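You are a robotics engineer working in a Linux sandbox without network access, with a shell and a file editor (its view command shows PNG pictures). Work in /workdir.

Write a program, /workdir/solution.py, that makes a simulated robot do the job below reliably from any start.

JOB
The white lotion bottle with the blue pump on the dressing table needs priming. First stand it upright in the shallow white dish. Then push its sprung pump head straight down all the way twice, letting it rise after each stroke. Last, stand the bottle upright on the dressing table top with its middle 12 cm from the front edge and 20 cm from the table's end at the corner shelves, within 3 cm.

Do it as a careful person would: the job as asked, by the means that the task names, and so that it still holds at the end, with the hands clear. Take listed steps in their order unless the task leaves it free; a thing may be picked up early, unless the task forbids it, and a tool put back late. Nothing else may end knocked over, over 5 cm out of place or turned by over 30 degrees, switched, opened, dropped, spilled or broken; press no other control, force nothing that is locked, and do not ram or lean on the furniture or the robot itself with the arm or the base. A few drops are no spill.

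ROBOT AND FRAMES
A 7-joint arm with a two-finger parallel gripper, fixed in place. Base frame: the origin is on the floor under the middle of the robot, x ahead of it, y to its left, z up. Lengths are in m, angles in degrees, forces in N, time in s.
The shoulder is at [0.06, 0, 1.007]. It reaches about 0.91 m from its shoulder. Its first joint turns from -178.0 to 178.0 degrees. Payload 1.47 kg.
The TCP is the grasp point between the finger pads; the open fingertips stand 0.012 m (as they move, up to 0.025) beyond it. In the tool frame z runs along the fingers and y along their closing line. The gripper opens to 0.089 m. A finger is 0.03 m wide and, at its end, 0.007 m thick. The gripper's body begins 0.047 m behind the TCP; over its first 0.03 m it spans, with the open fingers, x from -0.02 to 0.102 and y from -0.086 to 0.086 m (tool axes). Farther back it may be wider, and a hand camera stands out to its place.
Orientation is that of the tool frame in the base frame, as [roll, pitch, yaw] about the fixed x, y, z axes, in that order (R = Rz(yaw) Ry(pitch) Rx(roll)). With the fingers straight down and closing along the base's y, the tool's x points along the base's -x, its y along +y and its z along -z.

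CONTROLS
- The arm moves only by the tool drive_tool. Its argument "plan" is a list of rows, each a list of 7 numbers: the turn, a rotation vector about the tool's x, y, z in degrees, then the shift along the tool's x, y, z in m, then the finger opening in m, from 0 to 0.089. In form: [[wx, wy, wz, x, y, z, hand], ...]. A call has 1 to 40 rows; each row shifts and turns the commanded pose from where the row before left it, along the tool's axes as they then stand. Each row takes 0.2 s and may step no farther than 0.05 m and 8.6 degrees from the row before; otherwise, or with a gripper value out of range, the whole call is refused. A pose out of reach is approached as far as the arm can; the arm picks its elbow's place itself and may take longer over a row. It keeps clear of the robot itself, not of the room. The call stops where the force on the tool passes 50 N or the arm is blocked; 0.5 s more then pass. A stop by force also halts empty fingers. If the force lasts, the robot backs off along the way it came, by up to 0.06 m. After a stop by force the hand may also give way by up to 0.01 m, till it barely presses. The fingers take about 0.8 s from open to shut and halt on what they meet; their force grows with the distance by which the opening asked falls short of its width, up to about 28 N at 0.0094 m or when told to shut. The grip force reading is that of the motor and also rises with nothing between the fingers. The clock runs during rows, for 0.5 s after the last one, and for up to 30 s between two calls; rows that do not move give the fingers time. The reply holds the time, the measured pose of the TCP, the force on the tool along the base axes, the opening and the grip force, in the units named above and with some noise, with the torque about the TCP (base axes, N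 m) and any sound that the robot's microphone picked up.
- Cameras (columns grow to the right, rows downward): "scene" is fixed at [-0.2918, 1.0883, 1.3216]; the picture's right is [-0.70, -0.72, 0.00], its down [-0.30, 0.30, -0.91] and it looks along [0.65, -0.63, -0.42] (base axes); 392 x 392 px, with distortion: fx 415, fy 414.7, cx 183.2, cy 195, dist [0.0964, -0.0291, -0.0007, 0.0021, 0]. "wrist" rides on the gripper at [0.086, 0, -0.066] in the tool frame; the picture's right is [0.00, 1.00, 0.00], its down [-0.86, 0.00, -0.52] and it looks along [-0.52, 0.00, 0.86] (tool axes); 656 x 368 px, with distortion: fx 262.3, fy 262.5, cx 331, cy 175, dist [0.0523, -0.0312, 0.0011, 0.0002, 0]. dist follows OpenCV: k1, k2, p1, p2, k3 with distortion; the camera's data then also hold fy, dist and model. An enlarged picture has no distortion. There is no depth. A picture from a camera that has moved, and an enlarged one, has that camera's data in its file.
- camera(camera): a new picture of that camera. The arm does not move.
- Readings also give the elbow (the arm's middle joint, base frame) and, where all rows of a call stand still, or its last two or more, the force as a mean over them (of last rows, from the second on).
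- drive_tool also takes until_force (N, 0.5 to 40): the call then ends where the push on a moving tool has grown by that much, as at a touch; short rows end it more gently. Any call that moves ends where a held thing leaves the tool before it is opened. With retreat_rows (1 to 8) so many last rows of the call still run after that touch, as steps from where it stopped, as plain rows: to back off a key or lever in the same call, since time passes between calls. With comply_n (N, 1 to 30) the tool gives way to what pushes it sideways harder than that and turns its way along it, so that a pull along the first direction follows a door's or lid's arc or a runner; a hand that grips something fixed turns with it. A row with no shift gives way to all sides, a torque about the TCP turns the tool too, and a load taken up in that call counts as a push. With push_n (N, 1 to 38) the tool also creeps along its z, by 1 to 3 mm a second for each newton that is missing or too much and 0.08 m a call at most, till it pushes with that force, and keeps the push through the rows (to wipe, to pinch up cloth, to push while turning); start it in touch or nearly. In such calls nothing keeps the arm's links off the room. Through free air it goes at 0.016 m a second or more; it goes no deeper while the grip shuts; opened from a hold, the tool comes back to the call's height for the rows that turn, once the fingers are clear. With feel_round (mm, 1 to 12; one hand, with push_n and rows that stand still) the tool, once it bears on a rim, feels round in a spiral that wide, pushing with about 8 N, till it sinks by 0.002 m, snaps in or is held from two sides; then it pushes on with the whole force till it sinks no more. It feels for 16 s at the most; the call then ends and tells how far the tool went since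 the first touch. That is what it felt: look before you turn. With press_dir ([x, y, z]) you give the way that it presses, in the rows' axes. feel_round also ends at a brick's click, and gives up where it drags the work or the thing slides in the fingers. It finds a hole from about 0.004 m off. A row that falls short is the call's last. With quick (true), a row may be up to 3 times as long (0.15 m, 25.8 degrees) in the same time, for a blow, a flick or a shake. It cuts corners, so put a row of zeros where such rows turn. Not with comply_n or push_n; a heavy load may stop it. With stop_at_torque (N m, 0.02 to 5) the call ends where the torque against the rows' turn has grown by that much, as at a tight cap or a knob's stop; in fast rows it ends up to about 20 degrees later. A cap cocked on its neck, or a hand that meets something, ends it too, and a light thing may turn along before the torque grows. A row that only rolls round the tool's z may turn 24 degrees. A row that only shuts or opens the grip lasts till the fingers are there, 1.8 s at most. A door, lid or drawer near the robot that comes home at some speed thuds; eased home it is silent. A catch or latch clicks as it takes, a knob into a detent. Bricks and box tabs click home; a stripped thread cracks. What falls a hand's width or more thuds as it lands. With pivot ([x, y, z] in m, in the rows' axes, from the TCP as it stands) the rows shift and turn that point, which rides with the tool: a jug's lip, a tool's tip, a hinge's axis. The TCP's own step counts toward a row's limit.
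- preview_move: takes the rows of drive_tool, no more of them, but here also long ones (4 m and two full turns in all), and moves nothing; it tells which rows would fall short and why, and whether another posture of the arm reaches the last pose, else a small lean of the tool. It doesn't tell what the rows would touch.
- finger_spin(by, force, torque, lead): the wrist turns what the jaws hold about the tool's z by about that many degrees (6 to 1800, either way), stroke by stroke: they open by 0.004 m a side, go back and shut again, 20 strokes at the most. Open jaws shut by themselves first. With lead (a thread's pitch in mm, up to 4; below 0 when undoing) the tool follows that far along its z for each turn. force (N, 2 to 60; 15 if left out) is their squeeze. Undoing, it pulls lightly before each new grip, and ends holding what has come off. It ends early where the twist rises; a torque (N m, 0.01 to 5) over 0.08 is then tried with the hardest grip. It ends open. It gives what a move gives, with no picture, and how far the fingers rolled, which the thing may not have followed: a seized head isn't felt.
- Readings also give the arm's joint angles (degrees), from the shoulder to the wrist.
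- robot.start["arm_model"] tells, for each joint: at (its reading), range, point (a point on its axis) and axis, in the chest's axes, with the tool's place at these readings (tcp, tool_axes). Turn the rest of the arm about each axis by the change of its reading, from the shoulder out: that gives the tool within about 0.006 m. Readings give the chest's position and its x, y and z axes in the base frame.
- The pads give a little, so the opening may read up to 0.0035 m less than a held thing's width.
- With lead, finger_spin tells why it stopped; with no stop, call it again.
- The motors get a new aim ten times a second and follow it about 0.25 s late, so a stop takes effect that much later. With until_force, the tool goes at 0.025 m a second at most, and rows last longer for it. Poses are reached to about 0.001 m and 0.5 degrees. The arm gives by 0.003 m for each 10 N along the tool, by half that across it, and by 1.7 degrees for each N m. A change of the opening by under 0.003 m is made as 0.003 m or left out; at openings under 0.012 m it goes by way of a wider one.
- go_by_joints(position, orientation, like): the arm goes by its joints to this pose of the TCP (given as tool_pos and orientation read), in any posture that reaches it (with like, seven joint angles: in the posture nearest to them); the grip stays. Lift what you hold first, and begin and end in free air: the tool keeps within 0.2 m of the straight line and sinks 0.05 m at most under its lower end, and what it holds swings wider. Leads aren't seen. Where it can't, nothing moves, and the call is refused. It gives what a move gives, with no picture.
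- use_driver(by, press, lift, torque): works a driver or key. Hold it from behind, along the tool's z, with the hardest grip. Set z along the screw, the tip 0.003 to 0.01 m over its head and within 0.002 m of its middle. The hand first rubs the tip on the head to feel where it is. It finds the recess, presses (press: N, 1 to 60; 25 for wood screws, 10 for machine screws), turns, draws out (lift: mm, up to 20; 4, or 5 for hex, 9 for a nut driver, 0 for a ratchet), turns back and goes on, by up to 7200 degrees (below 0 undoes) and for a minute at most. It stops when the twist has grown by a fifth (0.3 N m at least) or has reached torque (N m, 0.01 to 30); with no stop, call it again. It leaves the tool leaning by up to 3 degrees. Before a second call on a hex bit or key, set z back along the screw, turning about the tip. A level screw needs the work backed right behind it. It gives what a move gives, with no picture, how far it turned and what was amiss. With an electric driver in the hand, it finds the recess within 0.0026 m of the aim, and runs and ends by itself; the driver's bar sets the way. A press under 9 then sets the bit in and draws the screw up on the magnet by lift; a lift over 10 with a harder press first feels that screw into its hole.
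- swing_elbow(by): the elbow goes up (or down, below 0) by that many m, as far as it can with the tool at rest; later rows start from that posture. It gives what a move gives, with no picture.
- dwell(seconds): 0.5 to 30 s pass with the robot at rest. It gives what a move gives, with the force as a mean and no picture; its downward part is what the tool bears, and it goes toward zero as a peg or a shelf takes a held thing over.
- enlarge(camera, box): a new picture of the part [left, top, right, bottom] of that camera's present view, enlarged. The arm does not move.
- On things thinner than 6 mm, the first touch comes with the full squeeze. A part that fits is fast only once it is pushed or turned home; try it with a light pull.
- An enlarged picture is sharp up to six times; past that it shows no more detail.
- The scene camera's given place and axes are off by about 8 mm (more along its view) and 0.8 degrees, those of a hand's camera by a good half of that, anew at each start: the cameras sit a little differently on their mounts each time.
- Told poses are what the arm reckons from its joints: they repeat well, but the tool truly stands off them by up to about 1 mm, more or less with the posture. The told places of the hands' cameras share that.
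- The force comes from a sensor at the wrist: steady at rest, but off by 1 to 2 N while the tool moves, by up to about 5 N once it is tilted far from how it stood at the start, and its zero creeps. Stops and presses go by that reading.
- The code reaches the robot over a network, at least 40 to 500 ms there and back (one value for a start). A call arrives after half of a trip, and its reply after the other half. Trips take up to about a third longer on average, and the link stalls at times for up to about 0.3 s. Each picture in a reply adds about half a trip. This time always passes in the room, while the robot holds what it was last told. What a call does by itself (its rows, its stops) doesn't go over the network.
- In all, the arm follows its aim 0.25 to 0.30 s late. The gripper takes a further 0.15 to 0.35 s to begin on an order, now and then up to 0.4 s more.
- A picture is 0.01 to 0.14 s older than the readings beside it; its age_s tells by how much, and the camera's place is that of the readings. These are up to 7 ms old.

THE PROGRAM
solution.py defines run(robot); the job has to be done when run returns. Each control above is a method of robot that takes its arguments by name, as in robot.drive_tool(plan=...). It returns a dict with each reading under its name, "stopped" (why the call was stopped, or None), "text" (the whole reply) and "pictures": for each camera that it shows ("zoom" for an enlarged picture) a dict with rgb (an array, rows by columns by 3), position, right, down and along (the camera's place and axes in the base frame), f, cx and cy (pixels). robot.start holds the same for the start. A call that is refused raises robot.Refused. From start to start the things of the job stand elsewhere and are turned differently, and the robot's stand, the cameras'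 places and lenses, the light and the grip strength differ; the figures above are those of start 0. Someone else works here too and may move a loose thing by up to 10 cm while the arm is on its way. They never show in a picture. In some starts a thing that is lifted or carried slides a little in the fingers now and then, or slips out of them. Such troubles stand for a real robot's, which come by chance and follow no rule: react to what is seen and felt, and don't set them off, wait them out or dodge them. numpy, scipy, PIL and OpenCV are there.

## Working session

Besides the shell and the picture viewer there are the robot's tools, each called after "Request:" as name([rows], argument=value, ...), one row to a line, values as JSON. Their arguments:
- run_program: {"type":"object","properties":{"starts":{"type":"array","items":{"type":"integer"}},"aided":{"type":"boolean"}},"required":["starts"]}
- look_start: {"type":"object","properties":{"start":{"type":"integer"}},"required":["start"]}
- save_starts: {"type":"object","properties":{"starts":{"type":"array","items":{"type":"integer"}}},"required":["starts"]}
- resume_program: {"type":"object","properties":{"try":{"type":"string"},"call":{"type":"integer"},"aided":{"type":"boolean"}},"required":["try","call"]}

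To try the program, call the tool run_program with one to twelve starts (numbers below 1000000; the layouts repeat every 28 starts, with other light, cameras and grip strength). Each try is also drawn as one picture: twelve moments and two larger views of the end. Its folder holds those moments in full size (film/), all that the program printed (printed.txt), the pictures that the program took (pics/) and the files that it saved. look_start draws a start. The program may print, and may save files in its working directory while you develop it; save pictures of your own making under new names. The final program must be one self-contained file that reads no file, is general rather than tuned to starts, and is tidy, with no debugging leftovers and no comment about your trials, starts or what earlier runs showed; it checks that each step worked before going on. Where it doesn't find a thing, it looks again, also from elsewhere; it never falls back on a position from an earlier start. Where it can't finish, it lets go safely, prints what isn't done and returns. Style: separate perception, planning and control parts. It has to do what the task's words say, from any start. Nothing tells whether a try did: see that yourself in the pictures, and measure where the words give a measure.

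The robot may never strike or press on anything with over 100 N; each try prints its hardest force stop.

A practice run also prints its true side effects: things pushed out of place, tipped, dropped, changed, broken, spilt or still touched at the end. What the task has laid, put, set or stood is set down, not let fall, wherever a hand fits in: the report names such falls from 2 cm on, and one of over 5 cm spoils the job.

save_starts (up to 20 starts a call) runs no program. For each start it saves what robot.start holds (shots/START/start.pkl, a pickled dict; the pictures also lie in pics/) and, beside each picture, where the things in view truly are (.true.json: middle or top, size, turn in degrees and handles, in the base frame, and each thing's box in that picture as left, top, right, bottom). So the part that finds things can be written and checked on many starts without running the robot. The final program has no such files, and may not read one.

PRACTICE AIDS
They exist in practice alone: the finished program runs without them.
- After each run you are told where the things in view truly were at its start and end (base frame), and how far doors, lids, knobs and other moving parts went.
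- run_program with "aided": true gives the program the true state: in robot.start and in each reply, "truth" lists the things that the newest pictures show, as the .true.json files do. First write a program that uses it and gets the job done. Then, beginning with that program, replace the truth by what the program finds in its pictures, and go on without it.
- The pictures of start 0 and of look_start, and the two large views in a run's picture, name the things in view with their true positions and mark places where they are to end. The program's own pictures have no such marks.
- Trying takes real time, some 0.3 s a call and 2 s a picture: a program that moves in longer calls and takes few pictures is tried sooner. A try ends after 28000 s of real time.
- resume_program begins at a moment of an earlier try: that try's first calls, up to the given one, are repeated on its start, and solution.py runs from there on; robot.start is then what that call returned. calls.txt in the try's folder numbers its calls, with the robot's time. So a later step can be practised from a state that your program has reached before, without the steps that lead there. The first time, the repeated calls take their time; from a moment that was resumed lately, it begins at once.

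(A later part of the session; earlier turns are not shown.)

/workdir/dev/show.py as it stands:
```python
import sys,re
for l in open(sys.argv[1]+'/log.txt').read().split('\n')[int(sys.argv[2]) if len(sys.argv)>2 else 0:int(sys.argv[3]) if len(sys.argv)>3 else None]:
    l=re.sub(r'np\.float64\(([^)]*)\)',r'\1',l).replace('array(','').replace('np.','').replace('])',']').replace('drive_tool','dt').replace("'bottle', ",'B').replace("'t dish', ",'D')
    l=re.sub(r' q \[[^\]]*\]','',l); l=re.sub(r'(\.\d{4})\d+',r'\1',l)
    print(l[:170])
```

```bash
cd /workdir; n=$(grep -n "slipped out" runs/015_start2010/log.txt | cut -d: -f1); python3 dev/show.py runs/015_start2010 $((n-18)) $((n+10)); grep -n "^8[0-9] " runs/015_start2010/log.txt | grep -o "^[0-9]*:[0-9]* \|\[[^]]*\(thud\|sound\|hear\)[^]]*\]" | tr '\n' ' '
```

```text
74 dt 8 t 121.8 [0.7345, -0.1261, 1.0059] [-179.8, -74.8, -10.5] F [1.3, 0.5, -0.1] w 0.0888 0.0  []
75 dt 4 t 123.5 [0.7545, -0.1287, 0.8942] [-179.8, -75.0, -10.5] F [0.9, 0.4, -0.3] w 0.0888 0.1  []
76 camera [(B[0.897, -0.156, 0.831], 0), (D[0.897, -0.155, 0.747], 0)]
77 dt 3 t 125.5 [0.8198, -0.1435, 0.843] [-180.0, -74.7, -10.8] F [1.3, 0.7, 0.5] w 0.0888 0.1  []
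78 camera [(B[0.897, -0.156, 0.831], 0), (D[0.897, -0.155, 0.747], 0)]
79 dt 5 t 127.9 [0.8919, -0.1556, 0.8309] [-180.0, -74.7, -10.8] F [1.3, 0.2, 0.2] w 0.0888 0.0  []
80 dt 1 t 130.3 [0.8917, -0.1556, 0.8305] [179.9, -74.7, -10.7] F [1.1, 0.1, 0.2] w 0.0709 28.1  []
81 camera [(B[0.897, -0.156, 0.831], 0), (D[0.897, -0.155, 0.747], 0)]
    find_held_bottle ([ 0.8977, -0.1567,  0.8317], 0.4, 0.94)
    pick_up (True, ([ 0.8964, -0.1566,  0.8314], 0.4, 0.81))
82 dt 6 t 132.9 [0.8905, -0.1561, 0.8585] [-180.0, -74.4, -10.7] F [1.3, 0.0, -4.3] w 0.0709 28.0  []
83 camera [(B[0.896, -0.157, 0.86], 0), (D[0.897, -0.155, 0.747], 0)]
    find_held_bottle ([ 0.8965, -0.1572,  0.8599], 0.2, 0.95)
84 dt 4 t 135.1 [0.8707, -0.1438, 0.8593] [180.0, -74.4, -10.3] F [1.7, 0.3, -3.9] w 0.0709 27.4  []
85 camera [(B[0.876, -0.144, 0.858], 0), (D[0.897, -0.155, 0.747], 0)]
    find_held_bottle ([ 0.8763, -0.1447,  0.8578], 0.2, 0.86)
86 dt 5 t 137.5 [0.8509, -0.1345, 0.8623] [-179.4, -74.0, -10.4] F [1.3, 0.2, 0.2] w 0.0224 2.6 stopped in row 5: the held thing left the tool; the commanded pose is now 
>>> The bottle has slipped out of the fingers.
87 dt 1 t 139.6 [0.8508, -0.1346, 0.8623] [-179.5, -74.1, -10.2] F [1.4, 0.2, 0.4] w 0.0888 0.0  []
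88 dt 5 t 141.4 [0.7624, -0.1197, 0.8628] [-179.5, -74.2, -10.3] F [1.5, -0.1, 0.3] w 0.0888 0.0  []
89 dt 5 t 143.3 [0.7222, -0.1129, 1.0041] [179.3, -74.8, -9.1] F [1.4, 0.4, 0.0] w 0.0888 0.0  []
90 dt 1 t 144.4 [0.698, -0.1088, 1.0052] [179.3, -74.9, -9.1] F [1.5, 0.0, 0.4] w 0.0888 0.0  []
91 camera [(B[0.973, -0.239, 0.771], 90), (D[0.891, -0.158, 0.747], 0)]
    see (None, None)
92 dt 3 t 146.5 [0.6842, -0.1959, 1.0049] [-179.4, -75.0, -17.8] F [1.6, 0.3, 0.6] w 0.0888 0.0  []
93 camera [(B[0.973, -0.239, 0.771], 90), (D[0.891, -0.158, 0.747], 0)]
    see (None, [ 0.892 , -0.1591])
94 dt 6 t 149.2 [0.714, -0.0221, 1.005] [-179.9, -75.1, -1.8] F [2.2, -0.7, 0.5] w 0.0888 0.0  []
135:80  136:81  139:82  140:83  142:84  143:85  145:86  147:87  148:88  149:89  
```

View /workdir/runs/015_start2010/film.png

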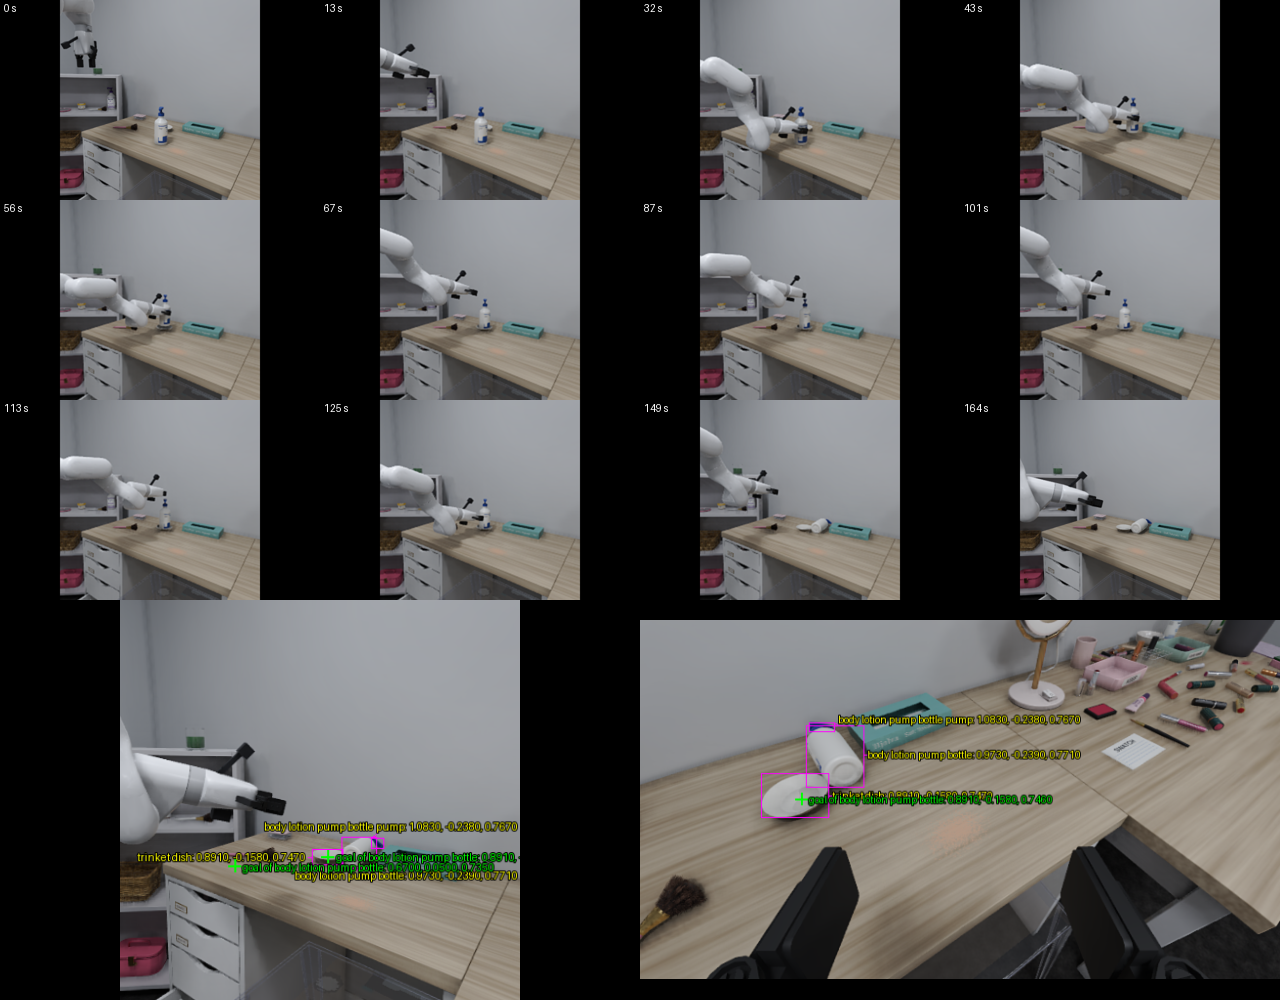

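```bash
cd /workdir && ls && wc -l src/*.py && cat src/a_head.py src/d_plan.py
```

```text
dev
pics
runs
shots
solution.py
src
start0
   49 src/a_head.py
  251 src/b_core.py
  289 src/c_find.py
  161 src/d_plan.py
   72 src/e_ctrl.py
  274 src/f_job.py
 1096 total
"""Prime a lotion pump bottle: stand it in the dish, pump twice, stand it at its place.

Parts: known sizes, perception (hand camera), planning, control, and the job itself.
Lengths are in m, angles in degrees and forces in N, all in the robot's base frame.
"""
from dataclasses import dataclass

import cv2
import numpy as np
from scipy.sparse import coo_matrix
from scipy.sparse.csgraph import dijkstra
from scipy.spatial.transform import Rotation

# ======================================================================================
# Known sizes
# ======================================================================================

UP = np.array([0.0, 0.0, 1.0])
SHOULDER = np.array([0.06, 0.0])

TABLE_Z = 0.735
TABLE_THICKNESS = 0.028
TABLE_LENGTH, TABLE_DEPTH = 0.88, 0.55
PLACE_FROM_END, PLACE_FROM_FRONT, PLACE_TOLERANCE = 0.20, 0.12, 0.03

DISH_RADIUS, DISH_HEIGHT, DISH_FLOOR = 0.055, 0.024, 0.008
DISH_RIM = (0.054, 0.0232)

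BOTTLE_RADIUS, PUMP_TOP, PUMP_TRAVEL, NOZZLE_LENGTH = 0.036, 0.205, 0.013, 0.045
# (radius, height) of the bottle's outline, from its foot to the top of its collar.
BOTTLE_PROFILE = np.array([
    (0.0, 0.0), (0.030, 0.0), (0.034, 0.004), (0.036, 0.012), (0.036, 0.117), (0.0345, 0.124),
    (0.0315, 0.1286), (0.0214, 0.1386), (0.015, 0.1453), (0.0133, 0.149), (0.0133, 0.158),
    (0.0161, 0.158), (0.0161, 0.1717), (0.0, 0.177)])

OPEN, SHUT = 0.089, 0.0
# Straight edges of one open finger as the hand camera sees them, in the tool frame.
FINGER_EDGES = np.array([
    [(0.015, 0.0465, 0.0111), (0.015, 0.0500, 0.0111)],
    [(0.010, 0.0440, 0.011), (-0.010, 0.0440, 0.011)],
    [(-0.015, 0.0447, 0.005), (-0.015, 0.0447, -0.020)],
    [(0.015, 0.0518, 0.009), (0.015, 0.0518, 0.000)],
    [(0.015, 0.0527, -0.006), (0.015, 0.0527, -0.020)]])
# How far the camera may be turned (rad) and shifted on its mount, in its own axes.
MOUNT_SPREAD = np.array([0.006, 0.006, 0.006, 0.004, 0.004, 0.007])
GOOD_FIT = 0.55
MAP_STEP = 0.005




# ======================================================================================
# Planning
# ======================================================================================

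REACH = (0.58, 0.865)
GRIP_HEIGHT, GRIP_BACK, HAND_TILT = 0.087, 0.004, 15.0
CARRY_HEIGHT = 0.037
LONG_STEP, SHORT_STEP = 0.06, 0.024
# The lower edge of the shut fingertips lies so far ahead of and under the TCP.
TIP_AHEAD, TIP_UNDER = 0.0203, 0.021


@dataclass
class Pose:
    position: np.ndarray
    axes: np.ndarray

    def shifted(self, shift):
        return Pose(self.position + shift, self.axes)

    def carry(self, bottle):
        """A bottle given in this frame, in the base frame."""
        return Bottle(self.position + self.axes @ bottle.foot, self.axes @ bottle.axis)

    def grip_on(self, bottle):
        """A bottle given in the base frame, in this frame."""
        return Bottle((bottle.foot - self.position) @ self.axes, bottle.axis @ self.axes)

    def camera_on(self, picture):
        """A picture's camera data, with the place and the axes in this frame."""
        turned = {name: np.array(picture[name]) @ self.axes for name in ("right", "down", "along")}
        return dict(picture, position=(picture["position"] - self.position) @ self.axes, **turned)


def outward(place):
    return at_height(unit(np.asarray(place)[:2] - SHOULDER), 0)


def facing(place, back, z, tilt=HAND_TILT):
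    """The hand points from the shoulder at a place, from so far back, with its camera on top."""
    ahead, (c, s) = outward(place), (np.cos(np.radians(tilt)), np.sin(np.radians(tilt)))
    nearest = np.interp(z - TABLE_Z, [0.1, 0.27, 0.4], [0.50, 0.44, 0.42])
    back = min(back, max(gap(place, SHOULDER) - nearest, 0.07))
    x, fingers = s * ahead + c * UP, c * ahead - s * UP
    return Pose(at_height(place, z) - back * ahead, np.column_stack([x, np.cross(fingers, x), fingers]))


def sweep_poses():
    """High looks round the robot, for finding the table."""
    bearings = np.radians([20, 55, -15, 90, -50])
    return [facing(SHOULDER + 0.8 * np.array([np.cos(b), np.sin(b)]), 0.38, TABLE_Z + 0.40) for b in bearings]


def overview_pose(table):
    return facing(table.point(0.34, 0.20), 0.33, TABLE_Z + 0.38, tilt=20)


def look_pose(place):
    return facing(place, 0.16, TABLE_Z + 0.27)


def search_places(table, last):
    """Where to look for a thing: where it last was, to either side of that, then all over the table."""
    places = [] if last is None else [last + side * np.cross(UP, outward(last))[:2] for side in (0, -0.11, 0.11)]
    return places + [table.point(*spot) for spot in ((0.65, 0.22), (0.45, 0.3), (0.2, 0.25), (0.3, 0.08), (0.6, 0.08))]


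def holding(grip, foot):
    """The hand's pose with which the held bottle is upright, with its foot at this point."""
    axes = facing(foot, 0, 0).axes
    axes = Rotation.from_rotvec(np.cross(axes @ grip.axis, UP)).as_matrix() @ axes
    return Pose(foot - axes @ grip.foot, axes)


def grip_is_sound(grip):
    """Whether the fingers still hold the straight part of the bottle, about as they took it."""
    height = -grip.foot @ grip.axis
    tilt = np.degrees(np.arccos(np.clip(grip.axis @ [np.cos(np.radians(HAND_TILT)), 0, -np.sin(np.radians(HAND_TILT))], -1, 1)))
    return height < 0.113 and np.linalg.norm(grip.point(height)) < 0.013 and tilt < 5.0


def pressing(bottle, depth):
    """The shut fingertips so far under the top of the pump at rest; the arm's give is allowed for."""
    return facing(bottle.foot, TIP_AHEAD + 0.08 * max(depth, 0), TABLE_Z + DISH_FLOOR + PUMP_TOP + TIP_UNDER - depth)


def bottoming_force(force, depth):
    """A force that is sure to press the pump home, from what its spring gave at a small depth."""
    return float(np.clip(1.15 * force * PUMP_TRAVEL / max(depth, 0.002) + 7, 12, 44))


class Ground:
    """Where on the table the bottle has room, and the ways between such places."""

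    def __init__(self, scene):
        self.scene, self.cells = scene, scene.cells
        clutter = MAP_STEP * cv2.distanceTransform((~scene.taken).astype(np.uint8), cv2.DIST_L2, 5)
        self.room = np.minimum(clutter, gap(self.cells, scene.dish) - DISH_RADIUS) - BOTTLE_RADIUS
        reach = gap(self.cells, SHOULDER)
        self.allowed = (scene.table.local(self.cells).min(axis=-1) > 0.045) & (reach > REACH[0]) & (reach < REACH[1])
        self.cost = 1 + 3 * np.clip(1 - self.room / 0.035, 0, 1) + 25 * (self.room < 0.008) + 60 * ~self.allowed

    def index(self, place):
        return np.argmin(gap(self.cells, place))

    def room_at(self, place):
        return self.room.flat[self.index(place)]

    def nearest_free(self, place, room):
        """The place itself if the bottle has that much room there, else the nearest that gives it."""
        free = self.allowed & (self.room >= room)
        if free.flat[self.index(place)] or not free.any():
            return np.asarray(place)[:2]
        return self.cells[free][np.argmin(gap(self.cells[free], place))]

    def final_place(self):
        """The place asked for, shifted within its tolerance if something lies close by."""
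        asked = self.scene.table.point(PLACE_FROM_END, PLACE_FROM_FRONT)
        shifted = (self.nearest_free(asked, room) for room in (0.012, 0.006, 0.002))
        return next((place for place in shifted if gap(place, asked) < 0.6 * PLACE_TOLERANCE), None)

    def spread_from(self, start):
        number = np.arange(self.cost.size).reshape(self.cost.shape)
        rows, columns = self.cost.shape
        links = []
        for down, right in ((0, 1), (1, 0), (1, 1), (1, -1), (1, 2), (2, 1), (1, -2), (2, -1)):
            first = number[:rows - down, max(0, -right):columns - max(0, right)].ravel()
            second = first + down * columns + right
            links.append((first, second, np.hypot(down, right) * MAP_STEP * (self.cost.flat[first] + self.cost.flat[second]) / 2))
        first, second, cost = map(np.concatenate, zip(*links))
        graph = coo_matrix((cost, (first, second)), shape=(number.size,) * 2).tocsr()
        return dijkstra(graph, directed=False, indices=self.index(start), return_predecessors=True)

    def stops_along(self, before, goal):
        """Stops on the cheapest way to the goal; they lie closer together where the way passes over things."""
        way = [self.index(goal)]
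        while before[way[-1]] >= 0:
            way.append(before[way[-1]])
        points, room = self.cells.reshape(-1, 2)[way[::-1]], self.room.flat[way[::-1]]
        stops, last = [], 0
        for i in range(1, len(points) - 1):
            if gap(points[last], points[i + 1]) > (LONG_STEP if room[last:i + 2].min() > 0.006 else SHORT_STEP):
                stops.append(points[i])
                last = i
        return stops + [goal]

    def route(self, start, goal):
        return self.stops_along(self.spread_from(start)[1], goal)

    def route_into_dish(self, start):
        """Round other things to a spot from which the camera sees the dish past the bottle, then straight in."""
        dish, (cost, before) = self.scene.dish, self.spread_from(start)
        spots = dish + 0.115 * ring(36)[:, :2]
        off_best = np.abs(np.degrees(np.arccos(np.clip(unit(dish - spots) @ outward(dish)[:2], -1, 1))) - 70)
        cells = [self.index(spot) for spot in spots]
        crowded = (self.room.flat[cells] < 0.008) | ~self.allowed.flat[cells]
        spot = spots[np.argmin(cost[cells] + 0.004 * off_best + 0.5 * (off_best > 30) + 2.0 * crowded)]
        shares = np.array([0.3, 0.5, 0.68, 0.84, 1.0])
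        return self.stops_along(before, spot) + list(spot + shares[:, None] * (dish - spot))
```

```bash
cd /workdir && cat src/e_ctrl.py src/f_job.py
```

```text
# ======================================================================================
# Control
# ======================================================================================

class Unfinished(Exception):
    """A step that can't be done."""


class Arm:
    """Moves the hand and keeps track of its commanded pose, on which the robot's rows act."""

    def __init__(self, robot):
        self.robot, self.reading, self.opening = robot, robot.start, OPEN
        self.aim = self.measured

    @property
    def measured(self):
        axes = Rotation.from_euler("xyz", self.reading["orientation"], degrees=True).as_matrix()
        return Pose(np.array(self.reading["tool_pos"], float), axes)

    @property
    def lift_force(self):
        return self.reading["contact_force"][2]

    @property
    def grips_bottle(self):
        return self.opening == SHUT and abs(self.reading["grip_width"] - 2 * BOTTLE_RADIUS) < 0.007

    def picture(self):
        return self.robot.camera(camera="wrist")["pictures"]["wrist"]

    def swing_to(self, pose):
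        """Go by the joints, into the posture with the elbow up and the hand's camera on top."""
        bearing = np.degrees(np.arctan2(pose.axes[1, 2], pose.axes[0, 2]))
        orientation = Rotation.from_matrix(pose.axes).as_euler("xyz", degrees=True)
        self.reading = self.robot.go_by_joints(position=pose.position.tolist(), orientation=orientation.tolist(),
                                               like=[float(bearing), -30, 0, 150, 0, -15, 0])
        self.aim = self.measured if self.reading["stopped"] else pose

    def rows(self, start, end, step):
        turn = Rotation.from_matrix(start.axes.T @ end.axes).as_rotvec()
        shift = end.position - start.position
        count = max(1, int(np.ceil(max(np.linalg.norm(shift) / step, np.degrees(np.linalg.norm(turn)) / 7))))
        frames = [start.axes @ Rotation.from_rotvec(turn * i / count).as_matrix() for i in range(count)]
        return [[*np.degrees(turn / count).tolist(), *(shift / count @ frame).tolist(), self.opening] for frame in frames]

    def move(self, *poses, step=0.035, settle=0, opening=None, loaded=False, **stops):
        """Go straight through these poses; False if the move was cut short. loaded: the arm will give way."""
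        self.opening = self.opening if opening is None else opening
        rest, plan = [[0.0] * 6 + [self.opening]], []
        for start, end in zip((self.aim,) + poses, poses):
            plan += (rest if plan else []) + self.rows(start, end, step)
        plan += rest * settle
        for first in range(0, len(plan), 40):
            self.reading = self.robot.drive_tool(plan=plan[first:first + 40], **stops)
            if self.reading["stopped"]:
                self.aim = self.measured
                return False
        self.aim = poses[-1]
        turned = Rotation.from_matrix(self.measured.axes.T @ self.aim.axes).magnitude()
        if not loaded and (np.linalg.norm(self.measured.position - self.aim.position) > 0.003 or turned > np.radians(1.2)):
            self.aim = self.measured
        return True

    def set_fingers(self, opening):
        self.move(self.aim, opening=opening, loaded=True)

    def touch_down(self, pose, force):
        """Go slowly toward the pose till the push has grown by this force; True if it did."""
        return not self.move(pose, step=0.003, loaded=True, until_force=force)


# ======================================================================================
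# The job
# ======================================================================================

STEPS = ["stand the bottle in the dish", "first pump stroke", "second pump stroke", "stand the bottle at its place"]
TRIES = 7


class Job:
    def __init__(self, robot):
        self.arm = Arm(robot)
        self.scene = None
        self.grip = None          # the held bottle in the hand's frame, as last seen
        self.grip_seen = False    # False: the bottle has slid and the grip is a guess
        self.done = 0

    def work(self):
        self.survey()
        steps = [lambda: self.bring_bottle(to_dish=True), self.pump, self.pump, lambda: self.bring_bottle(to_dish=False)]
        for name, step in zip(STEPS, steps):
            step()
            self.done += 1
            print("Done:", name)

    def stand_clear(self):
        """After a failure: set down what is held and take the open hand back and up."""
        if self.grip is not None:
            self.put_down()
        elif self.scene is not None:
            self.back_off()

    # ---- looking ----

    def survey(self):
        """Find the table, the dish and the bottle, and measure the camera's mount on them."""
        pictures, table = [], None
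        for pose in sweep_poses():
            if pictures:
                self.arm.move(pose)
            else:
                self.arm.swing_to(pose)
            pictures.append(self.arm.picture())
            if len(pictures) > 1 and (table := find_table([View(picture) for picture in pictures])):
                break
        if table is None:
            raise Unfinished("the dressing table wasn't found")
        self.arm.move(overview_pose(table))
        pictures.append(self.arm.picture())
        high_pictures, hand_camera = list(pictures), self.arm.measured.camera_on(pictures[-1])
        self.scene = Scene(table, mount_from_fingers(pictures, hand_camera)[0])
        for picture in pictures:
            self.scene.see(picture)
        pictures += [self.look_for("bottle"), self.look_for("dish")]
        mount = fit_mount(pictures, hand_camera, table)
        rough, self.scene = self.scene, Scene(find_table([View(picture, mount) for picture in high_pictures]) or table, mount)
        self.scene.bottle, self.scene.dish = rough.bottle, rough.dish
        for picture in pictures:
            self.scene.see(picture)

    def look_at(self, place):
        self.arm.move(look_pose(place), opening=OPEN)
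        picture = self.arm.picture()
        return picture, self.scene.see(picture)

    def look_for(self, thing):
        """Look from one place after another till the thing is seen from near by; gives that picture."""
        for place in search_places(self.scene.table, self.scene.place_of(thing)):
            picture, seen = self.look_at(place)
            if seen[thing] is not None and gap(seen[thing], place) > 0.13:
                picture, seen = self.look_at(seen[thing])
            if seen[thing] is not None:
                return picture
        raise Unfinished(f"the {thing} wasn't found" + (" standing on the table" if thing == "bottle" else ""))

    def stands_at(self, to_dish):
        """Look whether the bottle stands upright where it should."""
        scene = self.scene
        view = scene.view(self.look_for("bottle"))
        upright = fit_bottle(view, scene.bottle, 0.003, 0.003, 2.0).lean < 4
        if not to_dish:
            off = gap(scene.bottle.foot, scene.table.point(PLACE_FROM_END, PLACE_FROM_FRONT))
            return upright and off < 0.75 * PLACE_TOLERANCE and abs(scene.bottle.foot[2] - TABLE_Z) < 0.005
        middle, _, support = fit_dish(view, scene.bottle.foot, scene.bottle)
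        return upright and support > GOOD_FIT and gap(middle, scene.bottle.foot) < 0.008

    # ---- moving the bottle ----

    def bring_bottle(self, to_dish):
        scene = self.scene
        for _ in range(TRIES):
            if to_dish or not scene.in_dish(scene.bottle.foot):
                self.look_for("dish")
            if not to_dish:
                self.look_at(scene.table.point(PLACE_FROM_END, PLACE_FROM_FRONT))
                if Ground(scene).final_place() is None:
                    self.look_for("dish")
                    continue
            if self.pick_up():
                ground, start = Ground(scene), scene.bottle.foot[:2]
                stops = ground.route_into_dish(start) if to_dish else ground.route(start, ground.final_place())
                self.carry([start] + stops, watch_dish=to_dish)
                self.put_down()
            if self.stands_at(to_dish):
                return
        raise Unfinished("the bottle couldn't be stood there")

    def pick_up(self):
        """Close in on the bottle, looking again on the way, and grip it from the side."""
        arm, scene = self.arm, self.scene
        arm.move(look_pose(scene.bottle.foot), opening=OPEN)
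        for back, height in ((0.14, 0.15), (0.075, 0.10)):
            for _ in range(3):
                expected = scene.bottle.foot
                arm.move(facing(expected, back, scene.floor_at(expected) + height))
                view = scene.view(arm.picture())
                bottle = fit_bottle(view, scene.bottle, 0.005, 0.003, 1.0, reaches=(10, 7, 5, 3, 2))
                bottle = bottle if bottle.support > 0.68 else find_bottle(view, scene.table)
                if bottle is not None:
                    scene.bottle = bottle
                if bottle is None or gap(bottle.foot, expected) > 0.03:
                    print("The bottle isn't where it was; looking again.")
                    self.back_off()
                    return False
                if gap(bottle.foot, expected) < 0.008:
                    break
        middle = scene.bottle.point(GRIP_HEIGHT)
        if gap(middle, SHOULDER) > REACH[1] + 0.03:
            raise Unfinished("the bottle is out of reach")
        if arm.move(facing(middle, GRIP_BACK, scene.floor_at(middle) + GRIP_HEIGHT), step=0.015):
            arm.set_fingers(SHUT)
        if not arm.grips_bottle:
            print("The fingers didn't close on the bottle; looking again.")
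            self.back_off()
            return False
        self.grip = arm.aim.grip_on(scene.bottle)
        self.check_grip()
        return True

    def check_grip(self):
        """See how the bottle now sits in the fingers; gives the view."""
        view = self.scene.view(self.arm.picture())
        expected = self.arm.aim.carry(self.grip)
        bottle = find_held_bottle(view, expected)
        if bottle is not None:
            self.grip = self.arm.aim.grip_on(bottle)
            if self.grip_seen and expected.foot[2] - bottle.foot[2] > 0.004:
                print(f"The bottle slid by {1000 * (expected.foot[2] - bottle.foot[2]):.0f} mm in the fingers.")
        elif self.grip_seen:
            print("The bottle has shifted in the fingers, and the camera can't tell how.")
            self.grip = Bottle(self.grip.point(-min(0.026, max(expected.foot[2] - TABLE_Z, 0))), self.grip.axis)
        self.grip_seen = bottle is not None
        return view

    @property
    def held(self):
        return self.arm.aim.carry(self.grip)

    def hover(self, place):
        """Bring the bottle's foot straight up to carrying height, then over the place."""
        lifted, there = (holding(self.grip, at_height(spot, TABLE_Z + CARRY_HEIGHT)) for spot in (self.held.foot, place))
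        poses = (lifted, there) if self.held.foot[2] < TABLE_Z + CARRY_HEIGHT - 0.002 else (there,)
        return self.arm.move(*poses, step=0.011, settle=1) and self.arm.grips_bottle

    def carry(self, stops, watch_dish):
        """Carry the bottle low from stop to stop, and give up at the first sign of trouble."""
        ground = Ground(self.scene)
        for stop in stops:
            if not self.hover(stop):
                return
            view = self.check_grip()
            over_something = ground.room_at(stop) < 0 and not self.scene.in_dish(stop)
            if not self.grip_seen or not grip_is_sound(self.grip):
                return
            if over_something and self.held.foot[2] < TABLE_Z + DISH_HEIGHT + 0.001:
                print("The bottle's foot may have touched something.")
                return
            if watch_dish and self.scene.dish_has_moved(view, self.held):
                print("The dish isn't where it was.")
                return

    def put_down(self):
        """Stand the bottle here if it can stand here, else on the nearest free place, and let go."""
        arm, scene = self.arm, self.scene
        for attempt in range(3):
            if not arm.grips_bottle:
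                print("The bottle has slipped out of the fingers.")
                break
            ground, place = Ground(scene), self.held.foot[:2]
            if attempt == 0 and scene.in_dish(place, 0.008):
                place = scene.dish
            elif ground.room_at(place) < 0:
                place = ground.nearest_free(place, 0.025)
                self.hover(place)
                self.check_grip()
            if self.lower(place):
                break
            print("The bottle met something above the surface; trying another place.")
            scene.taken[gap(scene.cells, place) < 0.02] = True
        scene.bottle = Bottle(at_height(self.held.foot, scene.floor_at(self.held.foot)), UP)
        self.grip, self.grip_seen = None, False
        self.back_off()

    def lower(self, place):
        """Lower the bottle till it bears; True if its foot is then down on the surface."""
        floor = self.scene.floor_at(place)
        above = holding(self.grip, at_height(place, self.held.foot[2]))
        if self.held.foot[2] > floor + 0.003:
            self.arm.move(above, step=0.011)
        beyond = 0.016 if self.grip_seen else 0.04
        self.arm.touch_down(self.arm.aim.shifted((floor - beyond - self.held.foot[2]) * UP), 4.0)
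        self.check_grip()
        return not self.grip_seen or self.held.foot[2] < floor + 0.0045

    def back_off(self):
        """Open the hand, draw it straight back and only then raise it."""
        arm = self.arm
        if arm.opening != OPEN:
            arm.set_fingers(OPEN)
        if arm.aim.position[2] < TABLE_Z + 0.26:
            ahead = outward(arm.aim.position)
            back = arm.aim.shifted(-np.clip(gap(arm.aim.position, SHOULDER) - 0.49, 0, 0.09) * ahead)
            arm.move(back, step=0.02)
            arm.move(facing(back.position + 0.1 * ahead, 0.14, TABLE_Z + 0.27))

    # ---- pumping ----

    def pump(self):
        """One full stroke with the shut fingertips, after which the head has to rise again."""
        for extra in (0.0, 6.0, 12.0):
            depth = self.press(extra)
            print(f"The pump was pressed {1000 * depth:.0f} mm deep.")
            if not self.stands_at(to_dish=True):
                self.bring_bottle(to_dish=True)
            self.wait_for_head()
            if depth > PUMP_TRAVEL - 0.0005:
                return
        raise Unfinished("the pump doesn't go all the way down")

    def press(self, extra):
        """Press the pump till it bottoms and lift off again; gives how deep the fingertips got."""
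        arm, bottle = self.arm, self.scene.bottle
        touch = pressing(bottle, 0).position[2]
        arm.set_fingers(SHUT)
        arm.move(pressing(bottle, -0.025), pressing(bottle, -0.008), step=0.025, settle=3)
        unloaded = arm.lift_force
        arm.move(pressing(bottle, 0.015), step=0.004, settle=2, loaded=True)
        force, depth = arm.lift_force - unloaded, touch - arm.measured.position[2]
        bottomed = False
        if force > 0.7:
            bottomed = arm.touch_down(pressing(bottle, 0.075), float(np.clip(bottoming_force(force, depth) + extra - force, 4, 38)))
        # The stop leaves the commanded pose at the deepest point reached; off the pump, the hand follows it again.
        rise = 0.035 if bottomed or force <= 0.7 else 0.095
        arm.move(arm.aim.shifted(rise * UP), step=0.012, settle=2)
        return touch - (arm.measured.position[2] - rise) if bottomed else 0.0

    def wait_for_head(self):
        """Look whether the pump's head is back at its full height."""
        for _ in range(4):
            view = self.scene.view(self.arm.picture())
            if view.sample(view.blue, view.project(self.scene.bottle.point(PUMP_TOP - 0.004)[None]))[0] > 0.5:
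                return
            self.arm.robot.dwell(seconds=2)
        raise Unfinished("the pump's head doesn't rise")


def run(robot):
    job = Job(robot)
    try:
        job.work()
    except (Unfinished, robot.Refused) as trouble:
        print(f"Stopped: {trouble}. Not done: {'; '.join(STEPS[job.done:])}.")
        job.stand_clear()
```

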